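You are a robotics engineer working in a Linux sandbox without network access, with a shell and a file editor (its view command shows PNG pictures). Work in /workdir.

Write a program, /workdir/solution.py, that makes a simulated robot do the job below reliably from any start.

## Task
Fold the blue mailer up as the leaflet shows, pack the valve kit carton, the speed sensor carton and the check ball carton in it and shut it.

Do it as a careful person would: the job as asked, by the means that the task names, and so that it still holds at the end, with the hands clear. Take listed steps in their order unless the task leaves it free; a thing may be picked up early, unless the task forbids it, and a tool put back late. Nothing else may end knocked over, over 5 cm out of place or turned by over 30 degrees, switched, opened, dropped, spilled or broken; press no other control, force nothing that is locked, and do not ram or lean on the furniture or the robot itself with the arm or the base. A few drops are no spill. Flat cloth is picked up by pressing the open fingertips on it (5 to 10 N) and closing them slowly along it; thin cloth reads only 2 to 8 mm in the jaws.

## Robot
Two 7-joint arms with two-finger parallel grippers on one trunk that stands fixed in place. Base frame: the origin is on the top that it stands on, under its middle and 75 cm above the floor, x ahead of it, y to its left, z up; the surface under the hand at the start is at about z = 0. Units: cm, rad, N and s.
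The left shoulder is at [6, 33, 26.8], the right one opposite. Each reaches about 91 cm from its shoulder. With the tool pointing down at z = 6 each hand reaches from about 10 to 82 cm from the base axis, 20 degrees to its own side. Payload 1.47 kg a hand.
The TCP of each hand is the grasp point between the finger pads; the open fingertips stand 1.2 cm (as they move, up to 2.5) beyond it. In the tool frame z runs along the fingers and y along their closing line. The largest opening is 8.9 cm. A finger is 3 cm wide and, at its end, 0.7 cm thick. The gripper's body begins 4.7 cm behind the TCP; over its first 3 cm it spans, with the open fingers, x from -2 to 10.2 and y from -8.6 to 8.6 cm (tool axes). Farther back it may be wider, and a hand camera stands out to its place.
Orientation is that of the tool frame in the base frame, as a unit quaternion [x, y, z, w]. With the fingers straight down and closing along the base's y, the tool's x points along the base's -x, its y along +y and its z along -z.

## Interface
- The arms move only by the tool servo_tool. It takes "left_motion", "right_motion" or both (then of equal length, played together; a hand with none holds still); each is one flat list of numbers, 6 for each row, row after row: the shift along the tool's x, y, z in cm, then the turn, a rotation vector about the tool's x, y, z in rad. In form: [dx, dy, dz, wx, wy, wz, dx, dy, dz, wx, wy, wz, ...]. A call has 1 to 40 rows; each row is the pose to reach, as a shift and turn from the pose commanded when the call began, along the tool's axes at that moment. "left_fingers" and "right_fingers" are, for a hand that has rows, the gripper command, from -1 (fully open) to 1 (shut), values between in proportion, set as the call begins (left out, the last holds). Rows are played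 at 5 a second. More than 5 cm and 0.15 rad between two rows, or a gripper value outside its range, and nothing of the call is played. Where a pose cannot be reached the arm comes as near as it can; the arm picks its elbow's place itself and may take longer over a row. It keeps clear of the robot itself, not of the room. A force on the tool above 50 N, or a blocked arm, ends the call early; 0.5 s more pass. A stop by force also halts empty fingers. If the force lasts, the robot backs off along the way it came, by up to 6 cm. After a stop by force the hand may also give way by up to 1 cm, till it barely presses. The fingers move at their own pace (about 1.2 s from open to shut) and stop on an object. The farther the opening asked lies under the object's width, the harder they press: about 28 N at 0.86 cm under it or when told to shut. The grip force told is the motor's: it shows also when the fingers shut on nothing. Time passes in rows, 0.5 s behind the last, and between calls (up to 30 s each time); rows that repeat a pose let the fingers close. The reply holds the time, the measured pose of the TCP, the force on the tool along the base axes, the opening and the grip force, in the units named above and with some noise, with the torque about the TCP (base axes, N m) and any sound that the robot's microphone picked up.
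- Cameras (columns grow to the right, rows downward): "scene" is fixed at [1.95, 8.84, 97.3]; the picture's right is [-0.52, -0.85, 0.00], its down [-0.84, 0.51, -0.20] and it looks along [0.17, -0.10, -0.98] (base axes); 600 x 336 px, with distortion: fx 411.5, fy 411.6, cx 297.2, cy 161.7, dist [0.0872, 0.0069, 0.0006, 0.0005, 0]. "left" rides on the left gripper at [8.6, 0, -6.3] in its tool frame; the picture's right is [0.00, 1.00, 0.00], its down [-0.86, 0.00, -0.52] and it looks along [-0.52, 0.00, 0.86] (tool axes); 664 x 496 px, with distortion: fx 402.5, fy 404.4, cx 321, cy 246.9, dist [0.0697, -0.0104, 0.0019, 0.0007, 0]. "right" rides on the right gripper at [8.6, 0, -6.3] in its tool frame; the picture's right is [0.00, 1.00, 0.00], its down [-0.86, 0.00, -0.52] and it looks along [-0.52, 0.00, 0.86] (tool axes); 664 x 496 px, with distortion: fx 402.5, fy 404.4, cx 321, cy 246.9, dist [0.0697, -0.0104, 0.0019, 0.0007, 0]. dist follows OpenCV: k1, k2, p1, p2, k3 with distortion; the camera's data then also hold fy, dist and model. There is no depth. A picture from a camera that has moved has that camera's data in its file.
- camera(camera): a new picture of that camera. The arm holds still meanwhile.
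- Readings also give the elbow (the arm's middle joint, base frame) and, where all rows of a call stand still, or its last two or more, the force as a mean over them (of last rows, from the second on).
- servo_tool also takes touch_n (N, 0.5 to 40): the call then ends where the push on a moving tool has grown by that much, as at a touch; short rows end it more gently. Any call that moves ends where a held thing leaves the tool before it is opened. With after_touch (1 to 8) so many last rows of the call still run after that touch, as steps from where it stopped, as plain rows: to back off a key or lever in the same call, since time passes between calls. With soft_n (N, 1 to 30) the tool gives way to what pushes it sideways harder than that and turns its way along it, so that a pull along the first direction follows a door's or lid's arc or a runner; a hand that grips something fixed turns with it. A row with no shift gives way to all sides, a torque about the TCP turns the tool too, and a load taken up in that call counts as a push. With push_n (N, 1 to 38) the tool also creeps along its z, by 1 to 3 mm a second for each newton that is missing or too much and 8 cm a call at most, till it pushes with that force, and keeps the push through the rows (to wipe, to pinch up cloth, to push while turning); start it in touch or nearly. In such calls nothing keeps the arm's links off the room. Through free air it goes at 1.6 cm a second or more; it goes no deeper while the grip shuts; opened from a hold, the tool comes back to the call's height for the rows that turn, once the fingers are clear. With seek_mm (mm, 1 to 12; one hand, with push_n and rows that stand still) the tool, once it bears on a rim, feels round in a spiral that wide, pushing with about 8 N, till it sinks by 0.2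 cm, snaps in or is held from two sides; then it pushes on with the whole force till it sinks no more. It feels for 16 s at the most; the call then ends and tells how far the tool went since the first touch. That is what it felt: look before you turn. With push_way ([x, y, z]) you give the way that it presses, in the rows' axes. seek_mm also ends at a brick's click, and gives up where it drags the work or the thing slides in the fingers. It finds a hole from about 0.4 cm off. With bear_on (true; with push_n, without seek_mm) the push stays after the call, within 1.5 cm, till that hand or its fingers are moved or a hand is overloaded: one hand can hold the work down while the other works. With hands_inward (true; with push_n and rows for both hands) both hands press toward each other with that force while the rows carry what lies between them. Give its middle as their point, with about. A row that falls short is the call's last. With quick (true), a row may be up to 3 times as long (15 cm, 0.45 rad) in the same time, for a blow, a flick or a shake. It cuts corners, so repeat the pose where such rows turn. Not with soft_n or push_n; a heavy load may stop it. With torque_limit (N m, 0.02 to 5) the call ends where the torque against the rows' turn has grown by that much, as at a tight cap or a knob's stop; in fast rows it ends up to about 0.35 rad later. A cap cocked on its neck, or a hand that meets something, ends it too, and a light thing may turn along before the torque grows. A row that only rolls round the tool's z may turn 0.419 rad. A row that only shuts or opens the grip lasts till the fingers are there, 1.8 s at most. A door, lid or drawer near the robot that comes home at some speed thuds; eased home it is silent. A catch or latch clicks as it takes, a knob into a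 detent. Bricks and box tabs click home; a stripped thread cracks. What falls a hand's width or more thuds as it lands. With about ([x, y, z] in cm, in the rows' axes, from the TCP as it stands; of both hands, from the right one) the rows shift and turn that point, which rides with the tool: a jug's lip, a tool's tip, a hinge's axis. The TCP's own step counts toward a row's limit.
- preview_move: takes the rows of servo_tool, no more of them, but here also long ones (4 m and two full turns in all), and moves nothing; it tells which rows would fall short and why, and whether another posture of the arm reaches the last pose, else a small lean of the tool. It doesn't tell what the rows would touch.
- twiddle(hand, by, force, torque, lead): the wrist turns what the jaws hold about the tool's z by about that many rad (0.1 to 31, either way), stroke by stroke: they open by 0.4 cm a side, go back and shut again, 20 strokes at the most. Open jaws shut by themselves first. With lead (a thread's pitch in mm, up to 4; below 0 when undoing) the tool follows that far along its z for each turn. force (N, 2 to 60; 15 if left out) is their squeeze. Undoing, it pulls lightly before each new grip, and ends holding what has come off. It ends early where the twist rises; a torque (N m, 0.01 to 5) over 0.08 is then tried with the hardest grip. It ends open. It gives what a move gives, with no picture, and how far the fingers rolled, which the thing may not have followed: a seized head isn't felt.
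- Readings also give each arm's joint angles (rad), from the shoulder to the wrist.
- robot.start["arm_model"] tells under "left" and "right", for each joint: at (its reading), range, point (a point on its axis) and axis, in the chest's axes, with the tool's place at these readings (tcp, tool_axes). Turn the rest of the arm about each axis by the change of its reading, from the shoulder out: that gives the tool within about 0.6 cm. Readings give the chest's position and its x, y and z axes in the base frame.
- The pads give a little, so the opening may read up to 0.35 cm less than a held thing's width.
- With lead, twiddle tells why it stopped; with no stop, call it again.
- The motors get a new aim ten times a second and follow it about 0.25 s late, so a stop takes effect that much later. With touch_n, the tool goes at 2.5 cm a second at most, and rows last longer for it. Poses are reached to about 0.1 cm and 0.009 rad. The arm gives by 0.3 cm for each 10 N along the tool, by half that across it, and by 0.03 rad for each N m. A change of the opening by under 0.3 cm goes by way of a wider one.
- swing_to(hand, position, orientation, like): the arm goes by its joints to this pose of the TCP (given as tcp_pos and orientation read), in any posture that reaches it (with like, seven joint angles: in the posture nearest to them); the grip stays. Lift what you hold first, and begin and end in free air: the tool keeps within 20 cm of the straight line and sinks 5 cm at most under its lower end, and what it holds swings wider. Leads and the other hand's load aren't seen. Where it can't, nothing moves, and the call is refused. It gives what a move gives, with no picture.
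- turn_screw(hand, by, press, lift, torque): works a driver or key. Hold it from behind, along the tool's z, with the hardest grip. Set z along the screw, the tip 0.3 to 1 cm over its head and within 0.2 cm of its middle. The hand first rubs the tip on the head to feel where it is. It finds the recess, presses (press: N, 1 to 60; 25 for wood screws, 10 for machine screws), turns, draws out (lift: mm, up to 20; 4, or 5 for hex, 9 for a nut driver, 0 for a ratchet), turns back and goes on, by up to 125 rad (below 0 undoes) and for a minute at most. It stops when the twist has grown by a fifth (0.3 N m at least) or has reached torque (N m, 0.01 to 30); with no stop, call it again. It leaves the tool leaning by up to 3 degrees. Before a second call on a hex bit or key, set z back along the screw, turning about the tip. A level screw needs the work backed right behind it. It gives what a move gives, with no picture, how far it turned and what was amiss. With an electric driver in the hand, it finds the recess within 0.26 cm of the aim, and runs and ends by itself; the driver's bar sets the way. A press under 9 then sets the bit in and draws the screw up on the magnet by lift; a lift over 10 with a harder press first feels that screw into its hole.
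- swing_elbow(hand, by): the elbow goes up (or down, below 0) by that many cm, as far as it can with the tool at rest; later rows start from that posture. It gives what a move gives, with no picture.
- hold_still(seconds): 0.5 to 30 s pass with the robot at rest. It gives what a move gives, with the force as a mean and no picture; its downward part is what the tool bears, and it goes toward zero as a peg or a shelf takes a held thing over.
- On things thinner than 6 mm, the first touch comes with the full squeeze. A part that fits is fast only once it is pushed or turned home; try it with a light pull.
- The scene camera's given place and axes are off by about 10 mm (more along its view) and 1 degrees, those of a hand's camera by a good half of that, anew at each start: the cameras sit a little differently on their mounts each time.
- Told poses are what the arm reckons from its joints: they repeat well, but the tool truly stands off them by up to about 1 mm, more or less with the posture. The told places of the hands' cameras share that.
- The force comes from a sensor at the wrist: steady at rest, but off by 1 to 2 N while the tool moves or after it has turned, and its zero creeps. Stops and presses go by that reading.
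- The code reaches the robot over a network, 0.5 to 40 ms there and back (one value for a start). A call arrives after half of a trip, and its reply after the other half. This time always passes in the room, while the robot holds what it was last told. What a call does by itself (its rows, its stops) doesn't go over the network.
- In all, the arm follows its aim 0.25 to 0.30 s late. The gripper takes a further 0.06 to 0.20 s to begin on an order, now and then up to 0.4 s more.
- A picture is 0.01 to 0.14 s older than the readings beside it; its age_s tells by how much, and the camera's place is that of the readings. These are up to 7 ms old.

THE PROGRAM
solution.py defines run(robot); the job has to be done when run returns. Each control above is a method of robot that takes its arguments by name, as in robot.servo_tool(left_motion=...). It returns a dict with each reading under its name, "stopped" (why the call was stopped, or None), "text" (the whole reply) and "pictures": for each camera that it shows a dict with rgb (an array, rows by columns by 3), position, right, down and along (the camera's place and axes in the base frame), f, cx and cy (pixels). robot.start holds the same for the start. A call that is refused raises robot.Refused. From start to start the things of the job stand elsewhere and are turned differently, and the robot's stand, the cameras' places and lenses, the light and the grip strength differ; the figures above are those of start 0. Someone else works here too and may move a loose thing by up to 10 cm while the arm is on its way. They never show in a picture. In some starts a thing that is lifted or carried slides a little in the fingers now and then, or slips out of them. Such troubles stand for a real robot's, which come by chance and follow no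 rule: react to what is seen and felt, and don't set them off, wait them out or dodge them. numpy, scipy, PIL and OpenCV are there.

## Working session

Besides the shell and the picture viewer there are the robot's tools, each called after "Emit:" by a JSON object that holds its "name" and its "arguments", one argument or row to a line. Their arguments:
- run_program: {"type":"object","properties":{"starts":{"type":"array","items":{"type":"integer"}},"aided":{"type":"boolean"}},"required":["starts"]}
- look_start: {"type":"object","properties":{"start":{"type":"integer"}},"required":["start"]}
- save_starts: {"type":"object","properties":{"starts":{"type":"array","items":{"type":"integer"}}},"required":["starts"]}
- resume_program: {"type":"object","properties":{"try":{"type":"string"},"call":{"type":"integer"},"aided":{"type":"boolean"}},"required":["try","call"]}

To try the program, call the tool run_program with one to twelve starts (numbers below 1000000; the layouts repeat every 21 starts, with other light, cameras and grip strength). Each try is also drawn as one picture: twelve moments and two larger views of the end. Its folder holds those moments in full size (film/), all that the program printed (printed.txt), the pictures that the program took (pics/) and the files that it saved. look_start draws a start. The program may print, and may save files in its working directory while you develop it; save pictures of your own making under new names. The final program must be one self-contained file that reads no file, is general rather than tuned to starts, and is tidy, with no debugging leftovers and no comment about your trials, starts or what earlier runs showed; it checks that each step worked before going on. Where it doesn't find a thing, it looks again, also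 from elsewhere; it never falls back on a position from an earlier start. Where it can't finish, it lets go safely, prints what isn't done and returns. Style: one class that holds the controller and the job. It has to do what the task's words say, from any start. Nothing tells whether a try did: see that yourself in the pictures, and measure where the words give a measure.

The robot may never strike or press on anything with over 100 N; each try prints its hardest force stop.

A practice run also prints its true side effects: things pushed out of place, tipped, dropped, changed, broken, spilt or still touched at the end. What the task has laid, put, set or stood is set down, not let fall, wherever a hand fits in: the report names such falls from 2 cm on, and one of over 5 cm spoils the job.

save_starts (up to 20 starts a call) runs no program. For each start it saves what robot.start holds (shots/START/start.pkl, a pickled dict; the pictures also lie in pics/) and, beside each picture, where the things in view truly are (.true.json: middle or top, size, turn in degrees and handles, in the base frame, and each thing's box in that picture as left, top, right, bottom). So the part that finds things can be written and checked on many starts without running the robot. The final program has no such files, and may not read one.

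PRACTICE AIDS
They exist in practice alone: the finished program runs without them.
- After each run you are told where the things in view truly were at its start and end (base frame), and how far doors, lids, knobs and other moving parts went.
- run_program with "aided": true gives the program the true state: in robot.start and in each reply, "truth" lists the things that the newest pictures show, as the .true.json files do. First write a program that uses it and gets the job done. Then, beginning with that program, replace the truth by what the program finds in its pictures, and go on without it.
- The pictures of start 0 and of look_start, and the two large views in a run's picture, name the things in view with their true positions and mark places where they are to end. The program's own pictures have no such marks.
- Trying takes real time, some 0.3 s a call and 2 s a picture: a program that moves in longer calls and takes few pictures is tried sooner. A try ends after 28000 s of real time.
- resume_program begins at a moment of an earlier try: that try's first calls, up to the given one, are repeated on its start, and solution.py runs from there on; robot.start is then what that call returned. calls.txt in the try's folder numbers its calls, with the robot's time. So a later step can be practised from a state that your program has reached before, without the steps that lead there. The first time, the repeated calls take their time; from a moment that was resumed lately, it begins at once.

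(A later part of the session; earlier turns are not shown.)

```bash
cd /workdir; ls bak; ls runs | tail -20
```

```text
087
088
097b
098
106
098_start146
099_start135
100_start135
101_start135
102_start135
103_start135
104_start135
105_start135
106_start147
106_start148
106_start149
106_start150
106_start151
106_start152
106_start153
106_start154
106_start155
106_start156
106_start157
106_start158
```

```bash
cd /workdir && sed -n 415,620p src/e_fold.py
```

```text
        self.let_go('right')
        self.look('right', (-2, -2, 14), PACKING)
        self.go('right', self.at((-2, -14, 14), PACKING), self.at((1.5, -22, 17), tool(180)), step=3)

    # ---------------------------------------------------------------- the lid

    def on_lid(self, u):
        """Where the lid's middle line is now, as u and z, at this u of the flat blank."""
        return self.local(self.place(self.state, [list(PANELS).index('lid')], vec(u, 0, 0)[None])[0])[::2]

    def fold_wing(self, hand, waiting, rows):
        """Fold a wing over from the side while the other hand holds the tray. That hand then goes through the points
        in waiting, and the wing is squeezed flat on the lid for so many rows. The hand keeps hold."""
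        s, holder = SIDE[hand], OTHER[hand]
        axes = tool(90 * s, 60, 90 * s)

        def at(u, v, gap=6.):
            return self.at((self.on_lid(17.3)[0] + u + gap / 2, s * (v + .75), 11), axes, gap)

        def wing(angle):
            c, n = polar(angle)
            return at(HALF_CARD * c - 3.2 * n + .35 + .35 * np.clip(4 * c, -1, 1), 8.2 + 3.2 * c + HALF_CARD * n)

        for _ in range(4):
            creases = {hand + ' wing': (0, 100)} if self.state[hand + ' wing'] else {'lid': (-6, 18)}
            self.take_front_wall(holder)
            self.slide(holder, 25, 0)
            self.trace(hand, [(-2, 17 * s, 20)], SIDEWAYS[hand], gap=0, step=3)
            self.look(hand, (-2, 13 * s, 20), SIDEWAYS[hand], creases)
            self.trace(hand, [(-1, 20 * s, 20), (6, 22 * s, 16)], SIDEWAYS[hand], gap=6, step=3)
            self.go(hand, at(2.2, 16), at(2.2, 11.4))
            self.state.update(back=91., lid=np.clip(self.state['lid'] + 2, 2, 8))     # the sweep takes up their play
            self.go(hand, *map(wing, range(0, 91, 10)))
            self.state[hand + ' wing'] = 50.
            self.go(hand, *map(wing, (100, 110, 120)), at(-2.8, 5), step=.5)
            self.play({hand: [at(-2.4, 4.9, 2.6)] * 3}, {hand: 2.6})
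            self.let_go(holder)
            self.trace(holder, waiting, SIDEWAYS[holder], 4.6, gap=4.6, step=3)
            self.play({hand: [at(-.45, 4.8, .6)] * rows}, {hand: 0})
            if .5 < self.gap(hand) < 1.1:
                self.state.update({hand + ' wing': 96., 'lid': self.state['lid'] - 2})
                return
            self.leave_wing(hand)
            self.trace(holder, waiting[::-1], SIDEWAYS[holder], 4.6, step=3)
            self.state[hand + ' wing'] = 20.
        raise RuntimeError(f'the {hand} wing could not be folded')

    def leave_wing(self, hand):
        s = SIDE[hand]
        self.grip(hand, 6)
        self.go(hand, self.moved(hand, (-.5, 3 * s, 0)), self.moved(hand, (-1.5, 11 * s, 0)),
                self.at((0, 21 * s, 17), SIDEWAYS[hand]))

    def fold_wings_and_flap(self):
        """Fold both wings; then, while the right hand still holds its wing and the lid, the flap.
        The longer a wing is squeezed, the less it springs back: it is to end just past square."""
        def flap(angle):
            c, s = polar(angle)
            u = self.on_lid(20)[0] + 2.65 - 3.8 * s + HALF_CARD * c + .35 * np.clip(4 * c, -1, 1)
            return u, 0, 16.9 + 3.8 * c + HALF_CARD * s

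        self.travel_both({hand: self.at((0, 20 * s, 18), SIDEWAYS[hand]) for hand, s in SIDE.items()})
        if self.state['left wing'] < 85:
            self.fold_wing('left', [(-3, -17, 14)], 9)
            self.leave_wing('left')
        self.fold_wing('right', [(-4, 8, 25), (10.5, 0, 25), (10.5, 0, 20.8)], 3)
        self.trace('left', map(flap, np.linspace(0, 105, 6)), SIDEWAYS['left'], 4.6, step=3)
        self.leave_wing('right')
        self.state.update(flap=100., lid=8.)
        self.look('right', (0, -22, 19), SIDEWAYS['right'], {'lid': (0, 20)})

    def lid_angle(self):
        """How far the lid has come down from upright."""
        return self.state['lid'] + self.state['back'] - 90

    def on_lid_and_flap(self, angle, lean, gap=LID_GAP, flap=None):
        """The left hand's pose with one fingertip on the lid and the other bending the flap to a given angle."""
        behind = 5.1
        if flap:
            c, s = polar(angle - lean)
            behind = gap * s + (gap * c - .3) * np.tan(np.radians(flap - 90)) - HALF_CARD
        (c, s), radius = polar(angle), 10.46 - behind
        crease = np.interp(angle, (0, 20), (5.7, 5.35))
        point = crease - radius * s + HALF_CARD * c, 0, 6.45 + radius * c + HALF_CARD * s
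        return self.at(point, tool(90, lean, 180), gap, 1)

    def tuck_flap(self, in_hand):
        """Bring the lid down with the flap held bent, till the flap's edge is inside the front wall.
        Returns whether lid and flap kept their place in the fingers."""
        lid = self.on_lid_and_flap
        if in_hand:
            self.go('left', *(lid(angle, 0, 4.6, 106) for angle in range(5, 36, 5)), step=1)
            self.go('left', *(lid(angle, 0, flap=110) for angle in (35, 35, 40)), gap=LID_GAP)
        else:
            angle = min(self.lid_angle(), 44)
            poses = [lid(angle, 0, flap=flap) for flap in np.linspace(max(self.state['flap'], 55), 110, 8)]
            self.go('left', (poses[0][0] + (0, 0, 6), poses[0][1]), gap=LID_GAP, step=3)
            self.go('left', *poses, step=1)
        self.go('left', lid(44, 0, flap=115), step=.5)
        caught = self.go('left', *(lid(angle, angle - 45, flap=115) for angle in range(45, 64, 3)), step=.5, touch_n=7)
        return not caught and self.gap('left') < LID_GAP + .35

    def press_lid(self):
        """Push the lid down the rest of the way. Returns whether it came to lie on the walls."""
        poses = [self.on_lid_and_flap(angle, lean) for angle, lean in ((67, 13), (72, 7), (80, 0), (86, -8))]
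        if self.tip_height('left') > 12:
            self.go('left', (poses[0][0] + (0, 0, 5), poses[0][1]), gap=LID_GAP, step=3)
        self.go('left', *poses, step=.5)
        for force in (8, 25):
            if self.lift('left', -1.5, step=.2, touch_n=force) and self.tip_height('left') < 7.1:
                return True
        return False

    def shut_lid(self):
        def look_at_lid():
            self.look('left', (-3, 11, 21), SIDEWAYS['left'], {'lid': (0, 92), 'flap': (30, 110)})

        if self.tip_height('left') > 18:
            look_at_lid()
        for _ in range(5):
            self.go('right', self.at((0, -14, 14), tool(-90, 16, -90), 6), step=3)
            self.hold_down('right', (0, -10.35), tool(-90, 16, -90), 6, 15, 5.9)
            if self.lid_angle() > 65 or self.tuck_flap(in_hand=self.tip_height('left') < 18):
                home = self.press_lid()
                self.state.update(lid=90., flap=89., back=90.)
            else:
                home = False
                self.grip('left', WIDE)
                self.state.update(lid=28., flap=63., back=90.)
            self.go('left', self.moved('left', (0, 0, 3)), self.moved('left', (0, 2, 13)))
            self.go('right', self.moved('right', (0, 0, 2)), self.at((0, -22, 17), SIDEWAYS['right']))
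            look_at_lid()
            if home and self.lid_angle() > 80:
                return
        raise RuntimeError('the lid does not go right down or does not stay there')

    # ---------------------------------------------------------------- the job

    def steps(self):
        """Each step's name, its method and the creases that a setback may leave at any angle."""
        return [
            ('find the things', self.survey),
            ('lay the blank out', self.lay_out_blank),
            ('lift the flap', self.take_flap),
            ('break the creases', self.break_creases),
            ('fold the front wall', self.fold_front_wall, 'front'),
            ('fold the back wall', self.fold_back_wall, 'back'),
            ('fold the left ears', lambda: self.fold_ears('left')),
            ('fold the right ears', lambda: self.fold_ears('right')),
            ('fold the right side wall', self.fold_first_side, 'right outer'),
            ('fold the left side wall', self.fold_second_side, 'left outer'),
            ('pack the valve kit carton', lambda: self.pack('valve kit', 5.1)),
            ('pack the speed sensor carton', lambda: self.pack('speed sensor', -4.9)),
            ('pack the check ball carton', lambda: self.pack('check ball', .15)),
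            ('fold the wings and the flap', self.fold_wings_and_flap),
            ('shut the lid', self.shut_lid, 'lid', 'flap')]

    def withdraw(self):
        """Let go of everything and take the hands clear, first back along their fingers and then up."""
        holder_last = sorted(('right', 'left'), key=lambda hand: hand in self.holder)
        self.holder = {}
        for hand in holder_last:
            self.aim[hand] = point, axes = self.pose(hand)
            if self.gap(hand) < 7.5:
                self.grip(hand, max(3., self.gap(hand) + 1))
            back = point - 9 * axes[:, 2] * (point[2] < 20)
            self.go(hand, (back, axes), (vec(*back[:2], max(back[2], 28)), axes))

    def regroup(self, poses, creases):
        """After a setback, set the arms right, look the mailer over and bring the hands back above these poses."""
        self.withdraw()
        for hand in self.outermost_first():
            self.swing_home(hand)
            self.stand_by(hand)
        self.locate([self.picture(hand) for hand in SIDE], dict.fromkeys(creases, (0, 100)))
        for hand, (point, axes) in poses.items():
            self.travel(hand, (vec(*point[:2], 28), axes))

    def attempt(self, name, step, *creases):
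        """Do a step, beginning it anew after a setback. Returns whether it is done."""
        poses = dict(self.aim)
        for setbacks in range(ATTEMPTS):
            try:
                if setbacks:
                    self.regroup(poses, creases)
                step()
                return True
            except Exception as trouble:
                print(f'Setback in the step "{name}": {trouble}')
        return False

    def run(self):
        steps = self.steps()
        while steps and self.attempt(*steps[0]):
            steps.pop(0)
        if steps:
            print(f'Not done: {", ".join(step[0] for step in steps)}.')
        for _ in range(ATTEMPTS):
            try:
                return self.withdraw()
            except (RuntimeError, self.robot.Refused) as trouble:
                print(f'The hands are not clear yet: {trouble}')


def run(robot):
    MailerJob(robot).run()
```

```bash
cd /workdir && cat src/b_move.py
```

```text
    # ---------------------------------------------------------------- moving

    def pose(self, hand):
        return vec(*self.last[hand + '_tcp_pos']), Rotation.from_quat(self.last[hand + '_orientation']).as_matrix()

    def gap(self, hand):
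        return self.last[hand + '_finger_gap']

    def load(self, hand):
        return np.linalg.norm(self.last[hand + '_ft_force'])

    def tip_height(self, hand):
        point, axes = self.pose(hand)
        return (point + axes @ fingertip(self.gap(hand)))[2]

    def frame(self):
        return vec(self.state['x'], self.state['y'], 0), turn(0, 0, self.state['yaw'])

    def at(self, point, axes, gap=0., finger=0):
        """The pose for a point and tool axes in the mailer's frame. The point is that between the
        fingertips, or with finger = 1 or -1 the tip of the pad on that side of the tool's y."""
        origin, frame = self.frame()
        return origin + frame @ (vec(*point) - axes @ (fingertip(gap) + (0, finger * gap / 2, 0))), frame @ axes

    def local(self, point):
        origin, frame = self.frame()
        return (point - origin) @ frame

    def moved(self, hand, shift):
        """The commanded pose, shifted along the mailer's axes."""
        return self.aim[hand][0] + self.frame()[1] @ vec(*shift), self.aim[hand][1]

    def path(self, hand, poses, step):
        """Rows from the commanded pose through the given ones."""
        rows = [self.aim[hand]]
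        for end, end_axes in poses:
            start, axes = rows[-1]
            twist = Rotation.from_matrix(axes.T @ end_axes).as_rotvec(degrees=True)
            count = max(1, int(np.ceil(max(np.linalg.norm(end - start) / step, np.linalg.norm(twist) / 7))))
            rows += [(start + (end - start) * k / count, axes @ turn(*twist * k / count)) for k in range(1, count + 1)]
        return rows[1:]

    def motion(self, hand, rows):
        start, axes = self.aim[hand]
        return [float(value) for point, row_axes in rows
                for value in (*axes.T @ (point - start), *Rotation.from_matrix(axes.T @ row_axes).as_rotvec())]

    def note_aim(self, hand, row, stop, pushed):
        """Keep track of the commanded pose, from which the rows count. A stop or a push shifts it off the
        last row by an amount that only shows once the hand is free of load."""
        point, axes = self.pose(hand)
        free, moved = self.load(hand) < 5.5, any(row[0] != self.aim[hand][0])
        missed = moved and np.linalg.norm(point - row[0]) > .25
        known = not (stop or pushed or free and (hand in self.strained or missed))
        twist = Rotation.from_matrix(row[1].T @ axes).as_rotvec(degrees=True)
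        share = 1 if 'now the measured' in stop or free and np.linalg.norm(twist) > 3 else .3 if free and moved else 0
        self.aim[hand] = row[0] if known else point, row[1] @ turn(*share * twist)
        if stop or pushed:
            self.strained.add(hand)
        elif free:
            self.strained.discard(hand)

    def play(self, paths, gaps=None, holding=False, **options):
        """Play rows for one hand or both, going on past any that is just out of reach.
        Returns whether a touch, or the loss of what is held, ended them."""
        count = max(map(len, paths.values()))
        paths = {hand: rows + rows[-1:] * (count - len(rows)) for hand, rows in paths.items()}
        fingers = {hand + '_fingers': float(1 - 2 * gap / WIDE) for hand, gap in (gaps or {}).items()}
        motions = {hand + '_motion': self.motion(hand, rows[:40]) for hand, rows in paths.items()}
        self.last = self.robot.servo_tool(**motions, **fingers, **options)
        self.holder = {hand: hold for hand, hold in self.holder.items() if hand not in paths}
        self.heard += ' '.join(re.findall(r'heard: .*', self.last['text']))
        stop, short = self.last['stopped'] or '', ' '.join(re.findall(r'out of reach.*', self.last['text']))
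        row = re.search(r'row (\d+)', stop or short)
        done = min(count, int(row.group(1)) if row else 40)
        for hand, rows in paths.items():
            self.note_aim(hand, rows[done - 1], stop, 'push_n' in options)
        lost = 'left the tool' in stop
        if self.bear_again(stop) or lost and not holding:
            done -= 1
        elif lost or stop and 'touch_n' in options:
            return True
        elif stop:
            raise RuntimeError(stop)
        if done == count:
            if short and any(np.linalg.norm(self.pose(hand)[0] - rows[-1][0]) > 1.5 for hand, rows in paths.items()):
                raise RuntimeError(short)
            return False
        rest = {hand: self.path(hand, rows[done:], 4.5) for hand, rows in paths.items()}
        return self.play(rest, holding=holding, **options)

    def go(self, hand, *poses, step=2., gap=None, **options):
        return self.play({hand: self.path(hand, poses, step)}, None if gap is None else {hand: gap}, **options)

    def by(self, hand, *shift, **options):
        return self.go(hand, self.moved(hand, shift), **options)

    def grip(self, hand, gap, rows=4):
        """Set the fingers and tell the opening that they come to."""
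        self.play({hand: [self.aim[hand]] * rows}, {hand: gap})
        return self.gap(hand)

    def push(self, hand, force, way, rows, **options):
        way = self.aim[hand][1].T @ self.frame()[1] @ vec(*way)
        self.play({hand: [self.aim[hand]] * rows}, push_n=force, push_way=[float(w) for w in way], **options)

    def lift(self, hand, height, **options):
        return self.by(hand, 0, 0, height, **options)

    def arc(self, hand, start, end):
        """Poses that lead round the hand's own shoulder, so that its camera never turns past that side."""
        def unfold(pose):
            point, axes = pose
            offset = point[:2] - SHOULDER[hand]
            heading = bearing(*offset)
            x, y, z = turn(0, 0, -heading) @ -axes[:, 2]
            lean, towards = bearing(z, np.hypot(x, y)), bearing(x, y)
            camera = bearing(*(tool(0, lean, towards).T @ turn(0, 0, -heading) @ axes)[0, :2])
            return vec(np.linalg.norm(offset), heading, point[2], camera, *lean * vec(*polar(towards)))

        def fold(reach, heading, z, camera, x, y):
            point = vec(*(SHOULDER[hand] + reach * vec(*polar(heading))), z)
            return point, turn(0, 0, heading) @ tool(camera, np.hypot(x, y), bearing(x, y))

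        a, b = unfold(start), unfold(end)
        count = int(1 + max(np.linalg.norm(end[0] - start[0]) / 2.8, (abs(b[1] - a[1]) + abs(b[3] - a[3])) / 6.5))
        return [fold(*(a + (b - a) * k / count)) for k in range(1, count + 1)]

    def travel(self, hand, pose, **options):
        return self.go(hand, *self.arc(hand, self.aim[hand], pose), step=3.5, **options)

    def travel_both(self, poses, gap=None):
        paths = {hand: self.path(hand, self.arc(hand, self.aim[hand], pose), 3.5) for hand, pose in poses.items()}
        self.play(paths, None if gap is None else dict.fromkeys(poses, gap))

    def settle_posture(self, hand):
        """Bring the arm, from wherever it starts, into the elbow-up posture in which it works."""
        point, axes = self.aim[hand]
        if point[0] > 32:
            y, height = SIDE[hand] * max(16, SIDE[hand] * point[1]), max(point[2], 30)
            self.go(hand, (vec(*point[:2], height), axes), (vec(32, y, height), axes), step=3, gap=0)
        self.last = self.robot.swing_to(
            hand=hand, position=[32., 24. * SIDE[hand], 32.], like=[.3, -.75, 0., 2.5, 0., 1.4, .3],
            orientation=[float(q) for q in Rotation.from_matrix(tool(0)).as_quat()])
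        self.aim[hand] = self.pose(hand)

    def swing_home(self, hand):
        self.travel(hand, (vec(31, 30 * SIDE[hand], 32), tool(0)))
        self.settle_posture(hand)

    def outermost_first(self):
        return sorted(SIDE, key=lambda hand: -SIDE[hand] * self.aim[hand][0][1])

    def unwind(self, hand):
        """Swing a free arm back if its shoulder has flipped over, which leaves the third joint near its stop."""
        if abs(self.last[hand + '_joint angles'][2]) > 2.1:
            point, axes = self.aim[hand]
            above = vec(*point[:2], max(point[2], 30)), axes
            self.go(hand, above, step=3)
            self.swing_home(hand)
            self.travel(hand, above)
            self.go(hand, (point, axes), step=3)

    def trace(self, hand, points, axes, opening=0., **options):
        """Take the fingertips through points in the mailer's frame."""
        return self.go(hand, *(self.at(point, axes, opening) for point in points), **options)

    def hold_down(self, hand, point, axes, gap, force, height=0.):
        """Press the card on the table with the fingertips, till the hand is next moved."""
        self.trace(hand, [(*point, height + 6), (*point, height + 1.5)], axes, gap, gap=gap)
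        if not self.lift(hand, -1.8, step=.15, touch_n=3):
            raise RuntimeError('there is nothing to hold down')
        self.bear(hand, force)

    def bear(self, hand, force):
        height = self.pose(hand)[0][2]
        self.push(hand, force, (0, 0, -1), 8, bear_on=True)
        self.holder = {hand: (height, force)}

    def bear_again(self, stop):
        """If this stop came from the hand that holds the work down, ease it and let it press anew, more lightly."""
        for hand, (height, force) in self.holder.items():
            if f'({hand} hand)' in stop and force > 14:
                self.aim[hand] = self.pose(hand)
                self.lift(hand, height - self.aim[hand][0][2])
                self.bear(hand, .8 * force)
                return True
        return False

    def pinch(self, hand, low=.12, high=.6):
        """Shut the fingers and tell whether they have card of the expected thickness."""
        try:
            return low < self.grip(hand, 0, 6) < high
        except RuntimeError:
            return False

    def slide(self, hand, x, y, yaw=0.):
        """Slide the mailer that the hand grips to a place."""
        point, axes = self.aim[hand]
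        twist = turn(0, 0, yaw - self.state['yaw'])
        self.go(hand, (vec(x, y, 0) + twist @ (point - self.frame()[0]), twist @ axes), step=1.2)
        self.state.update(x=x, y=y, yaw=yaw)

    def pivot(self, hand, point, axis, angles):
        """Turn the hand about a line in the mailer's frame, through angles counted from its pose."""
        origin, frame = self.frame()
        centre, (start, axes) = origin + frame @ vec(*point), self.aim[hand]
        turns = [turn(*frame @ vec(*axis) * angle) for angle in angles]
        self.go(hand, *((centre + each @ (start - centre), each @ axes) for each in turns), step=3)
```

```bash
cd /workdir && dev/b && md5sum solution.py && cat bak/106/*.py | md5sum; ls bak/106
```

```text
3c3154a037e155da3b2895252336eb11  solution.py
3c3154a037e155da3b2895252336eb11  -
a_head.py
b_move.py
c_see.py
d_cartons.py
e_fold.py
```

Emit:
{"name": "run_program", "arguments": {
  "starts": [159,160,161,162,163,164,165,166,167,168,169,170]
}}

```text
start 159: the program ran to its end; ended at 897 s after 424 calls; force stops 0; side effects: none; picture: runs/107_start159/film.png
truly, at the start (base frame, cm): blue mailer middle [11.0, -15.5, 0.2], turned -77.0 degrees; valve kit carton middle [27.2, 9.6, 0.9], turned 36.0 degrees; blue mailer inside top [11.4, -15.4, 0.3], turned -77.0 degrees; speed sensor carton middle [8.5, -52.0, 0.9], turned 0.0 degrees; check ball carton middle [20.6, -44.4, 0.8], turned 4.0 degrees; leaflet middle [50.5, -11.0, 13.3], turned -94.0 degrees; blue mailer tuck flap middle [35.3, -10.0, 0.2], turned to 0.0 degrees (shut 90.0, open 0.0); blue mailer lid middle [27.5, -11.8, 0.2], turned to 0.0 degrees (shut 90.0, open 0.0); blue mailer left lid wing middle [25.2, -1.5, 0.2], turned to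 0.0 degrees (shut 90.0, open 0.0); blue mailer right lid wing middle [29.8, -22.1, 0.2], turned to 0.0 degrees (shut 90.0, open 0.0); blue mailer back wall middle [19.3, -13.6, 0.2], turned to -0.0 degrees (shut 90.0, open 0.0); blue mailer left back ear middle [16.7, -2.6, 0.2], turned to -0.0 degrees (shut 90.0, open 0.0); blue mailer right back ear middle [21.7, -24.8, 0.2], turned to -0.0 degrees (shut 90.0, open 0.0)
truly, at the end (base frame, cm): blue mailer middle [24.9, 0.6, 0.2], turned -91.0 degrees; blue mailer left wall top middle [25.0, 9.6, 6.5], turned to 81.3 degrees (shut 90.0, open 0.0); blue mailer left lid wing middle [25.1, 8.6, 3.9], turned to 93.7 degrees (shut 90.0, open 0.0); blue mailer lid middle [24.9, 0.6, 6.2], turned to 91.3 degrees (shut 90.0, open 0.0); blue mailer left inner wall middle [25.0, 9.2, 3.5], turned to 98.0 degrees (shut 90.0, open 0.0); blue mailer left front ear middle [22.0, 9.6, 3.2], turned to 89.5 degrees (shut 90.0, open 0.0); blue mailer left outer wall middle [25.0, 9.9, 3.3], turned to 89.6 degrees (shut 90.0, open 0.0); blue mailer right wall top middle [24.7, -8.5, 6.5], turned to 82.6 degrees (shut 90.0, open 0.0); blue mailer front wall middle [19.4, 0.7, 3.3], turned to 89.2 degrees (shut 90.0, open 0.0); blue mailer tuck flap middle [19.7, 0.7, 3.2], turned to 88.3 degrees (shut 90.0, open 0.0); blue mailer right outer wall middle [24.7, -8.8, 3.3], turned to 89.6 degrees (shut 90.0, open 0.0); blue mailer right lid wing middle [24.8, -7.4, 3.9], turned to 96.8 degrees (shut 90.0, open 0.0); blue mailer right inner wall middle [24.7, -8.1, 3.4], turned to 96.7 degrees (shut 90.0, open 0.0); blue mailer back wall middle [30.2, 0.4, 3.3], turned to 91.2 degrees (shut 90.0, open 0.0); blue mailer right front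 ear middle [21.6, -8.4, 3.2], turned to 89.5 degrees (shut 90.0, open 0.0); leaflet middle [50.5, -11.0, 13.3], turned -94.0 degrees
truly, parts that move: blue mailer tuck flap turns from 90 (shut) to 0 (open) degrees: 0 at the start, 0 to 113.6 on the way, 88.3 at the end; blue mailer lid turns from 90 (shut) to 0 (open) degrees: 0 at the start, -0.8 to 91.3 on the way, 91.3 at the end; blue mailer left lid wing turns from 90 (shut) to 0 (open) degrees: 0 at the start, 0 to 172 on the way, 93.7 at the end; blue mailer right lid wing turns from 90 (shut) to 0 (open) degrees: 0 at the start, 0 to 172 on the way, 96.8 at the end; blue mailer back wall turns from 90 (shut) to 0 (open) degrees: -0 at the start, -0 to 148.2 on the way, 91.2 at the end; blue mailer left back ear turns from 90 (shut) to 0 (open) degrees: -0 at the start, -28.9 to 146.8 on the way, 89.5 at the end; blue mailer right back ear turns from 90 (shut) to 0 (open) degrees: -0 at the start, -28.9 to 146.9 on the way, 89.5 at the end; blue mailer right outer wall turns from 90 (shut) to 0 (open) degrees: 0 at the start, -0.1 to 90.4 on the way, 89.6 at the end

start 160: the program ran to its end; ended at 787 s after 371 calls; force stops 0; side effects: none; picture: runs/107_start160/film.png
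truly, at the start (base frame, cm): blue mailer middle [9.0, 16.9, 0.2], turned -82.0 degrees; valve kit carton middle [25.6, 42.0, 0.9], turned -56.0 degrees; blue mailer inside top [9.4, 17.0, 0.3], turned -82.0 degrees; check ball carton middle [16.3, -12.9, 0.8], turned 162.0 degrees; leaflet middle [49.5, 19.2, 13.3], turned -89.0 degrees; blue mailer left lid wing middle [24.3, 29.8, 0.2], turned to 0.0 degrees (shut 90.0, open 0.0); blue mailer tuck flap middle [33.7, 20.6, 0.2], turned to 0.0 degrees (shut 90.0, open 0.0); blue mailer right lid wing middle [27.3, 9.0, 0.2], turned to 0.0 degrees (shut 90.0, open 0.0); blue mailer left back ear middle [15.7, 29.4, 0.2], turned to -0.0 degrees (shut 90.0, open 0.0); blue mailer lid middle [25.8, 19.4, 0.2], turned to 0.0 degrees (shut 90.0, open 0.0); blue mailer right back ear middle [19.0, 6.9, 0.2], turned to -0.0 degrees (shut 90.0, open 0.0); blue mailer left outer wall middle [7.2, 29.3, 0.2], turned to 0.0 degrees (shut 90.0, open 0.0); blue mailer back wall middle [17.5, 18.2, 0.2], turned to -0.0 degrees (shut 90.0, open 0.0); blue mailer right outer wall middle [10.8, 4.6, 0.2], turned to 0.0 degrees (shut 90.0, open 0.0); blue mailer right inner wall middle [11.9, -2.3, 0.2], turned to -0.0 degrees (shut 90.0, open 0.0)
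truly, at the end (base frame, cm): blue mailer left wall top middle [25.0, 9.3, 6.5], turned to 82.2 degrees (shut 90.0, open 0.0); blue mailer left lid wing middle [25.1, 8.3, 3.9], turned to 93.8 degrees (shut 90.0, open 0.0); blue mailer lid middle [24.9, 0.2, 6.2], turned to 91.3 degrees (shut 90.0, open 0.0); blue mailer left inner wall middle [25.0, 8.9, 3.4], turned to 97.1 degrees (shut 90.0, open 0.0); blue mailer left outer wall middle [25.0, 9.6, 3.3], turned to 89.6 degrees (shut 90.0, open 0.0); blue mailer right wall top middle [24.7, -8.8, 6.5], turned to 81.4 degrees (shut 90.0, open 0.0); blue mailer front wall middle [19.4, 0.3, 3.3], turned to 89.1 degrees (shut 90.0, open 0.0); blue mailer tuck flap middle [19.7, 0.3, 3.2], turned to 88.3 degrees (shut 90.0, open 0.0); blue mailer right outer wall middle [24.7, -9.1, 3.3], turned to 89.6 degrees (shut 90.0, open 0.0); blue mailer right lid wing middle [24.9, -7.7, 3.9], turned to 96.8 degrees (shut 90.0, open 0.0); blue mailer right inner wall middle [24.7, -8.4, 3.5], turned to 97.9 degrees (shut 90.0, open 0.0); blue mailer back wall middle [30.2, 0.2, 3.3], turned to 91.2 degrees (shut 90.0, open 0.0); blue mailer right front ear middle [21.7, -8.7, 3.2], turned to 89.5 degrees (shut 90.0, open 0.0); leaflet middle [49.5, 19.2, 13.3], turned -89.0 degrees
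truly, parts that move: blue mailer left lid wing turns from 90 (shut) to 0 (open) degrees: 0 at the start, 0 to 172 on the way, 93.8 at the end; blue mailer tuck flap turns from 90 (shut) to 0 (open) degrees: 0 at the start, 0 to 115.3 on the way, 88.3 at the end; blue mailer right lid wing turns from 90 (shut) to 0 (open) degrees: 0 at the start, 0 to 172 on the way, 96.8 at the end; blue mailer left back ear turns from 90 (shut) to 0 (open) degrees: -0 at the start, -29.5 to 147.8 on the way, 89.5 at the end; blue mailer lid turns from 90 (shut) to 0 (open) degrees: 0 at the start, -0.9 to 91.3 on the way, 91.3 at the end; blue mailer right back ear turns from 90 (shut) to 0 (open) degrees: -0 at the start, -29.5 to 145.8 on the way, 89.5 at the end; blue mailer left outer wall turns from 90 (shut) to 0 (open) degrees: 0 at the start, 0 to 90.4 on the way, 89.6 at the end; blue mailer back wall turns from 90 (shut) to 0 (open) degrees: -0 at the start, -0 to 148.4 on the way, 91.2 at the end

start 161: the program ran to its end; ended at 835 s after 397 calls; force stops 0; side effects: none; picture: runs/107_start161/film.png
truly, at the start (base frame, cm): blue mailer middle [10.9, 14.5, 0.2], turned -86.0 degrees; valve kit carton middle [22.3, 45.1, 0.9], turned -53.0 degrees; blue mailer inside top [11.3, 14.6, 0.3], turned -86.0 degrees; speed sensor carton middle [26.2, -4.8, 0.9], turned -10.0 degrees; check ball carton middle [4.3, -13.4, 0.8], turned 77.0 degrees; leaflet middle [51.4, 9.3, 13.3], turned -92.0 degrees; blue mailer tuck flap middle [35.8, 16.4, 0.2], turned to 0.0 degrees (shut 90.0, open 0.0); blue mailer right lid wing middle [28.6, 5.3, 0.2], turned to 0.0 degrees (shut 90.0, open 0.0); blue mailer lid middle [27.8, 15.8, 0.2],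 turned to 0.0 degrees (shut 90.0, open 0.0); blue mailer left lid wing middle [27.0, 26.3, 0.2], turned to 0.0 degrees (shut 90.0, open 0.0); blue mailer right back ear middle [20.1, 3.8, 0.2], turned to -0.0 degrees (shut 90.0, open 0.0); blue mailer back wall middle [19.4, 15.2, 0.2], turned to -0.0 degrees (shut 90.0, open 0.0); blue mailer left back ear middle [18.4, 26.5, 0.2], turned to -0.0 degrees (shut 90.0, open 0.0); blue mailer right outer wall middle [11.8, 2.1, 0.2], turned to 0.0 degrees (shut 90.0, open 0.0); blue mailer right wall top middle [12.1, -1.4, 0.2], turned to -0.0 degrees (shut 90.0, open 0.0); blue mailer right inner wall middle [12.3, -4.8, 0.2], turned to -0.0 degrees (shut 90.0, open 0.0)
truly, at the end (base frame, cm): blue mailer left wall top middle [25.2, 9.4, 6.5], turned to 81.0 degrees (shut 90.0, open 0.0); blue mailer left lid wing middle [25.3, 8.5, 3.9], turned to 93.7 degrees (shut 90.0, open 0.0); blue mailer lid middle [25.4, 0.4, 6.2], turned to 91.3 degrees (shut 90.0, open 0.0); blue mailer left inner wall middle [25.2, 9.1, 3.5], turned to 98.3 degrees (shut 90.0, open 0.0); blue mailer left front ear middle [22.1, 9.4, 3.2], turned to 89.5 degrees (shut 90.0, open 0.0); blue mailer left outer wall middle [25.2, 9.8, 3.3], turned to 89.6 degrees (shut 90.0, open 0.0); blue mailer right wall top middle [25.6, -8.6, 6.5], turned to 81.4 degrees (shut 90.0, open 0.0); blue mailer front wall middle [19.9, 0.3, 3.3], turned to 89.1 degrees (shut 90.0, open 0.0); blue mailer tuck flap middle [20.2, 0.3, 3.2], turned to 88.3 degrees (shut 90.0, open 0.0); blue mailer right outer wall middle [25.6, -8.9, 3.3], turned to 89.6 degrees (shut 90.0, open 0.0); blue mailer right lid wing middle [25.7, -7.5, 3.9], turned to 95.6 degrees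 (shut 90.0, open 0.0); blue mailer back wall middle [30.7, 0.5, 3.3], turned to 91.2 degrees (shut 90.0, open 0.0); blue mailer right inner wall middle [25.6, -8.2, 3.5], turned to 97.8 degrees (shut 90.0, open 0.0); blue mailer right front ear middle [22.5, -8.7, 3.2], turned to 89.5 degrees (shut 90.0, open 0.0); leaflet middle [51.4, 9.3, 13.3], turned -92.0 degrees
truly, parts that move: blue mailer tuck flap turns from 90 (shut) to 0 (open) degrees: 0 at the start, 0 to 116.2 on the way, 88.3 at the end; blue mailer right lid wing turns from 90 (shut) to 0 (open) degrees: 0 at the start, 0 to 172 on the way, 95.6 at the end; blue mailer lid turns from 90 (shut) to 0 (open) degrees: 0 at the start, -2 to 91.3 on the way, 91.3 at the end; blue mailer left lid wing turns from 90 (shut) to 0 (open) degrees: 0 at the start, 0 to 172 on the way, 93.7 at the end; blue mailer right back ear turns from 90 (shut) to 0 (open) degrees: -0 at the start, -27.8 to 146.3 on the way, 89.5 at the end; blue mailer back wall turns from 90 (shut) to 0 (open) degrees: -0 at the start, -0 to 147.7 on the way, 91.2 at the end; blue mailer left back ear turns from 90 (shut) to 0 (open) degrees: -0 at the start, -10.6 to 146.6 on the way, 89.5 at the end; blue mailer right outer wall turns from 90 (shut) to 0 (open) degrees: 0 at the start, -1.3 to 90.4 on the way, 89.6 at the end

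start 162: the program ran to its end; ended at 822 s after 388 calls; force stops 0; side effects: none; picture: runs/107_start162/film.png
truly, at the start (base frame, cm): blue mailer middle [6.6, 15.3, 0.2], turned -90.0 degrees; valve kit carton middle [18.7, 43.6, 0.9], turned 101.0 degrees; speed sensor carton middle [18.8, -8.7, 0.9], turned -86.0 degrees; check ball carton middle [0.1, -13.3, 0.8], turned -142.0 degrees; leaflet middle [50.5, 18.1, 13.3], turned -86.0 degrees; blue mailer tuck flap middle [31.6, 15.5, 0.2], turned to 0.0 degrees (shut 90.0, open 0.0); blue mailer right lid wing middle [23.6, 4.9, 0.2], turned to 0.0 degrees (shut 90.0, open 0.0); blue mailer lid middle [23.5, 15.4, 0.2], turned to 0.0 degrees (shut 90.0, open 0.0); blue mailer left lid wing middle [23.5, 25.9, 0.2], turned to 0.0 degrees (shut 90.0, open 0.0); blue mailer right back ear middle [15.1, 4.0, 0.2], turned to -0.0 degrees (shut 90.0, open 0.0); blue mailer back wall middle [15.2, 15.3, 0.2], turned to -0.0 degrees (shut 90.0, open 0.0); blue mailer left back ear middle [14.9, 26.7, 0.2], turned to -0.0 degrees (shut 90.0, open 0.0)
truly, at the end (base frame, cm): blue mailer middle [24.9, 0.5, 0.2], turned -90.0 degrees; blue mailer left wall top middle [24.9, 9.6, 6.5], turned to 81.1 degrees (shut 90.0, open 0.0); blue mailer left lid wing middle [25.1, 8.5, 3.9], turned to 94.6 degrees (shut 90.0, open 0.0); blue mailer lid middle [24.9, 0.5, 6.2], turned to 91.3 degrees (shut 90.0, open 0.0); blue mailer left inner wall middle [24.9, 9.2, 3.5], turned to 98.2 degrees (shut 90.0, open 0.0); blue mailer left front ear middle [21.9, 9.6, 3.2], turned to 89.5 degrees (shut 90.0, open 0.0); blue mailer left outer wall middle [24.9, 9.9, 3.3], turned to 89.6 degrees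 (shut 90.0, open 0.0); blue mailer right wall top middle [24.9, -8.5, 6.5], turned to 81.3 degrees (shut 90.0, open 0.0); blue mailer front wall middle [19.5, 0.6, 3.3], turned to 89.1 degrees (shut 90.0, open 0.0); blue mailer tuck flap middle [19.8, 0.6, 3.2], turned to 88.3 degrees (shut 90.0, open 0.0); blue mailer right outer wall middle [24.8, -8.8, 3.3], turned to 89.6 degrees (shut 90.0, open 0.0); blue mailer right lid wing middle [25.0, -7.4, 3.9], turned to 96.5 degrees (shut 90.0, open 0.0); blue mailer back wall middle [30.2, 0.5, 3.3], turned to 91.2 degrees (shut 90.0, open 0.0); blue mailer right inner wall middle [24.9, -8.1, 3.5], turned to 97.9 degrees (shut 90.0, open 0.0); blue mailer right front ear middle [21.8, -8.5, 3.2], turned to 89.5 degrees (shut 90.0, open 0.0); leaflet middle [50.5, 18.1, 13.3], turned -86.0 degrees
truly, parts that move: blue mailer tuck flap turns from 90 (shut) to 0 (open) degrees: 0 at the start, 0 to 113.7 on the way, 88.3 at the end; blue mailer right lid wing turns from 90 (shut) to 0 (open) degrees: 0 at the start, 0 to 172 on the way, 96.5 at the end; blue mailer lid turns from 90 (shut) to 0 (open) degrees: 0 at the start, -1 to 91.3 on the way, 91.3 at the end; blue mailer left lid wing turns from 90 (shut) to 0 (open) degrees: 0 at the start, 0 to 172 on the way, 94.6 at the end; blue mailer right back ear turns from 90 (shut) to 0 (open) degrees: -0 at the start, -29 to 147.7 on the way, 89.5 at the end; blue mailer back wall turns from 90 (shut) to 0 (open) degrees: -0 at the start, -0.1 to 148.2 on the way, 91.2 at the end; blue mailer left back ear turns from 90 (shut) to 0 (open) degrees: -0 at the start, -29 to 146.4 on the way, 89.5 at the end; blue mailer left outer wall turns from 90 (shut) to 0 (open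) degrees: 0 at the start, -0.1 to 90.4 on the way, 89.6 at the end

start 163: the program ran to its end; ended at 797 s after 379 calls; force stops 0; side effects: none; picture: runs/107_start163/film.png
truly, at the start (base frame, cm): blue mailer middle [14.8, 8.8, 0.2], turned -89.0 degrees; valve kit carton middle [27.3, 35.5, 0.9], turned -65.0 degrees; blue mailer inside top [15.2, 8.8, 0.3], turned -89.0 degrees; speed sensor carton middle [24.7, -26.9, 0.9], turned 114.0 degrees; check ball carton middle [26.3, -39.0, 0.8], turned 81.0 degrees; leaflet middle [52.4, 11.2, 13.3], turned -92.0 degrees; blue mailer tuck flap middle [39.8, 9.4, 0.2], turned to 0.0 degrees (shut 90.0, open 0.0); blue mailer left lid wing middle [31.5, 19.8, 0.2], turned to 0.0 degrees (shut 90.0, open 0.0); blue mailer lid middle [31.8, 9.2, 0.2], turned to 0.0 degrees (shut 90.0, open 0.0); blue mailer left back ear middle [22.9, 20.4, 0.2], turned to -0.0 degrees (shut 90.0, open 0.0); blue mailer back wall middle [23.4, 9.0, 0.2], turned to -0.0 degrees (shut 90.0, open 0.0); blue mailer right lid wing middle [32.0, -1.3, 0.2], turned to 0.0 degrees (shut 90.0, open 0.0); blue mailer right back ear middle [23.5, -2.4, 0.2], turned to -0.0 degrees (shut 90.0, open 0.0); blue mailer left outer wall middle [14.5, 21.3, 0.2], turned to 0.0 degrees (shut 90.0, open 0.0); blue mailer left wall top middle [14.4, 24.8, 0.2], turned to -0.0 degrees (shut 90.0, open 0.0); blue mailer right inner wall middle [15.3, -10.6, 0.2], turned to -0.0 degrees (shut 90.0, open 0.0)
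truly, at the end (base frame, cm): blue mailer middle [24.6, 0.3, 0.2], turned -91.0 degrees; blue mailer left wall top middle [24.8, 9.3, 6.5], turned to 80.8 degrees (shut 90.0, open 0.0); blue mailer left lid wing middle [24.9, 8.3, 3.9], turned to 94.5 degrees (shut 90.0, open 0.0); blue mailer lid middle [24.7, 0.3, 6.2], turned to 91.3 degrees (shut 90.0, open 0.0); blue mailer left inner wall middle [24.8, 8.9, 3.5], turned to 98.5 degrees (shut 90.0, open 0.0); blue mailer left front ear middle [21.8, 9.3, 3.2], turned to 89.5 degrees (shut 90.0, open 0.0); blue mailer left outer wall middle [24.9, 9.6, 3.3], turned to 89.6 degrees (shut 90.0, open 0.0); blue mailer right wall top middle [24.4, -8.8, 6.5], turned to 83.7 degrees (shut 90.0, open 0.0); blue mailer front wall middle [19.2, 0.4, 3.3], turned to 89.1 degrees (shut 90.0, open 0.0); blue mailer tuck flap middle [19.5, 0.4, 3.2], turned to 88.3 degrees (shut 90.0, open 0.0); blue mailer right outer wall middle [24.4, -9.1, 3.3], turned to 89.6 degrees (shut 90.0, open 0.0); blue mailer right lid wing middle [24.6, -7.8, 3.9], turned to 94.0 degrees (shut 90.0, open 0.0); blue mailer back wall middle [30.0, 0.1, 3.3], turned to 91.2 degrees (shut 90.0, open 0.0); blue mailer right inner wall middle [24.4, -8.4, 3.4], turned to 95.7 degrees (shut 90.0, open 0.0); blue mailer right front ear middle [21.4, -8.7, 3.2], turned to 89.5 degrees (shut 90.0, open 0.0); leaflet middle [52.4, 11.2, 13.3], turned -92.0 degrees
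truly, parts that move: blue mailer tuck flap turns from 90 (shut) to 0 (open) degrees: 0 at the start, 0 to 118.3 on the way, 88.3 at the end; blue mailer left lid wing turns from 90 (shut) to 0 (open) degrees: 0 at the start, 0 to 172 on the way, 94.5 at the end; blue mailer lid turns from 90 (shut) to 0 (open) degrees: 0 at the start, -0.7 to 91.3 on the way, 91.3 at the end; blue mailer left back ear turns from 90 (shut) to 0 (open) degrees: -0 at the start, -27.8 to 145.8 on the way, 89.5 at the end; blue mailer back wall turns from 90 (shut) to 0 (open) degrees: -0 at the start, -0 to 147.9 on the way, 91.2 at the end; blue mailer right lid wing turns from 90 (shut) to 0 (open) degrees: 0 at the start, 0 to 172 on the way, 94 at the end; blue mailer right back ear turns from 90 (shut) to 0 (open) degrees: -0 at the start, -27.8 to 146.1 on the way, 89.5 at the end; blue mailer left outer wall turns from 90 (shut) to 0 (open) degrees: 0 at the start, 0 to 90.3 on the way, 89.6 at the end

start 164: the program ran to its end; ended at 805 s after 391 calls; force stops 0; side effects: none; picture: runs/107_start164/film.png
truly, at the start (base frame, cm): blue mailer middle [9.8, 15.1, 0.2], turned -91.0 degrees; valve kit carton middle [23.8, 34.3, 0.9], turned 75.0 degrees; blue mailer inside top [10.2, 15.1, 0.3], turned -91.0 degrees; speed sensor carton middle [31.3, -5.6, 0.9], turned -39.0 degrees; check ball carton middle [7.4, -19.0, 0.8], turned -4.0 degrees; leaflet middle [50.4, 18.6, 13.3], turned -90.0 degrees; blue mailer tuck flap middle [34.7, 14.7, 0.2], turned to 0.0 degrees (shut 90.0, open 0.0); blue mailer right lid wing middle [26.6, 4.3, 0.2], turned to 0.0 degrees (shut 90.0, open 0.0); blue mailer lid middle [26.7, 14.8, 0.2], turned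 to 0.0 degrees (shut 90.0, open 0.0); blue mailer left lid wing middle [26.9, 25.3, 0.2], turned to 0.0 degrees (shut 90.0, open 0.0); blue mailer right back ear middle [18.0, 3.6, 0.2], turned to -0.0 degrees (shut 90.0, open 0.0); blue mailer back wall middle [18.4, 14.9, 0.2], turned to -0.0 degrees (shut 90.0, open 0.0); blue mailer left back ear middle [18.4, 26.3, 0.2], turned to -0.0 degrees (shut 90.0, open 0.0); blue mailer right outer wall middle [9.6, 2.6, 0.2], turned to 0.0 degrees (shut 90.0, open 0.0); blue mailer right wall top middle [9.5, -0.9, 0.2], turned to -0.0 degrees (shut 90.0, open 0.0)
truly, at the end (base frame, cm): blue mailer left wall top middle [24.8, 9.7, 6.5], turned to 80.8 degrees (shut 90.0, open 0.0); blue mailer left lid wing middle [24.9, 8.7, 3.9], turned to 94.1 degrees (shut 90.0, open 0.0); blue mailer lid middle [24.7, 0.7, 6.2], turned to 91.2 degrees (shut 90.0, open 0.0); blue mailer left inner wall middle [24.8, 9.3, 3.5], turned to 98.4 degrees (shut 90.0, open 0.0); blue mailer left outer wall middle [24.9, 10.0, 3.3], turned to 89.6 degrees (shut 90.0, open 0.0); blue mailer right wall top middle [24.6, -8.4, 6.5], turned to 82.0 degrees (shut 90.0, open 0.0); blue mailer front wall middle [19.3, 0.8, 3.3], turned to 89.1 degrees (shut 90.0, open 0.0); blue mailer tuck flap middle [19.6, 0.7, 3.2], turned to 88.4 degrees (shut 90.0, open 0.0); blue mailer right outer wall middle [24.6, -8.7, 3.3], turned to 89.6 degrees (shut 90.0, open 0.0); blue mailer right lid wing middle [24.7, -7.3, 3.9], turned to 96.3 degrees (shut 90.0, open 0.0); blue mailer right inner wall middle [24.6, -8.0, 3.5], turned to 97.3 degrees (shut 90.0, open 0.0); blue mailer back wall middle [30.0, 0.6, 3.3], turned to 91.2 degrees (shut 90.0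, open 0.0); blue mailer right front ear middle [21.5, -8.3, 3.2], turned to 89.5 degrees (shut 90.0, open 0.0); leaflet middle [50.4, 18.6, 13.3], turned -90.0 degrees
truly, parts that move: blue mailer tuck flap turns from 90 (shut) to 0 (open) degrees: 0 at the start, 0 to 113.8 on the way, 88.4 at the end; blue mailer right lid wing turns from 90 (shut) to 0 (open) degrees: 0 at the start, 0 to 172 on the way, 96.3 at the end; blue mailer lid turns from 90 (shut) to 0 (open) degrees: 0 at the start, -0.7 to 91.3 on the way, 91.2 at the end; blue mailer left lid wing turns from 90 (shut) to 0 (open) degrees: 0 at the start, 0 to 172 on the way, 94.1 at the end; blue mailer right back ear turns from 90 (shut) to 0 (open) degrees: -0 at the start, -27.8 to 148.2 on the way, 89.5 at the end; blue mailer back wall turns from 90 (shut) to 0 (open) degrees: -0 at the start, -0.1 to 147.5 on the way, 91.2 at the end; blue mailer left back ear turns from 90 (shut) to 0 (open) degrees: -0 at the start, -10.2 to 147.3 on the way, 89.5 at the end; blue mailer right outer wall turns from 90 (shut) to 0 (open) degrees: 0 at the start, -0.1 to 90.4 on the way, 89.6 at the end

start 165: the program ran to its end; ended at 764 s after 366 calls; force stops 0; side effects: none; picture: runs/107_start165/film.png
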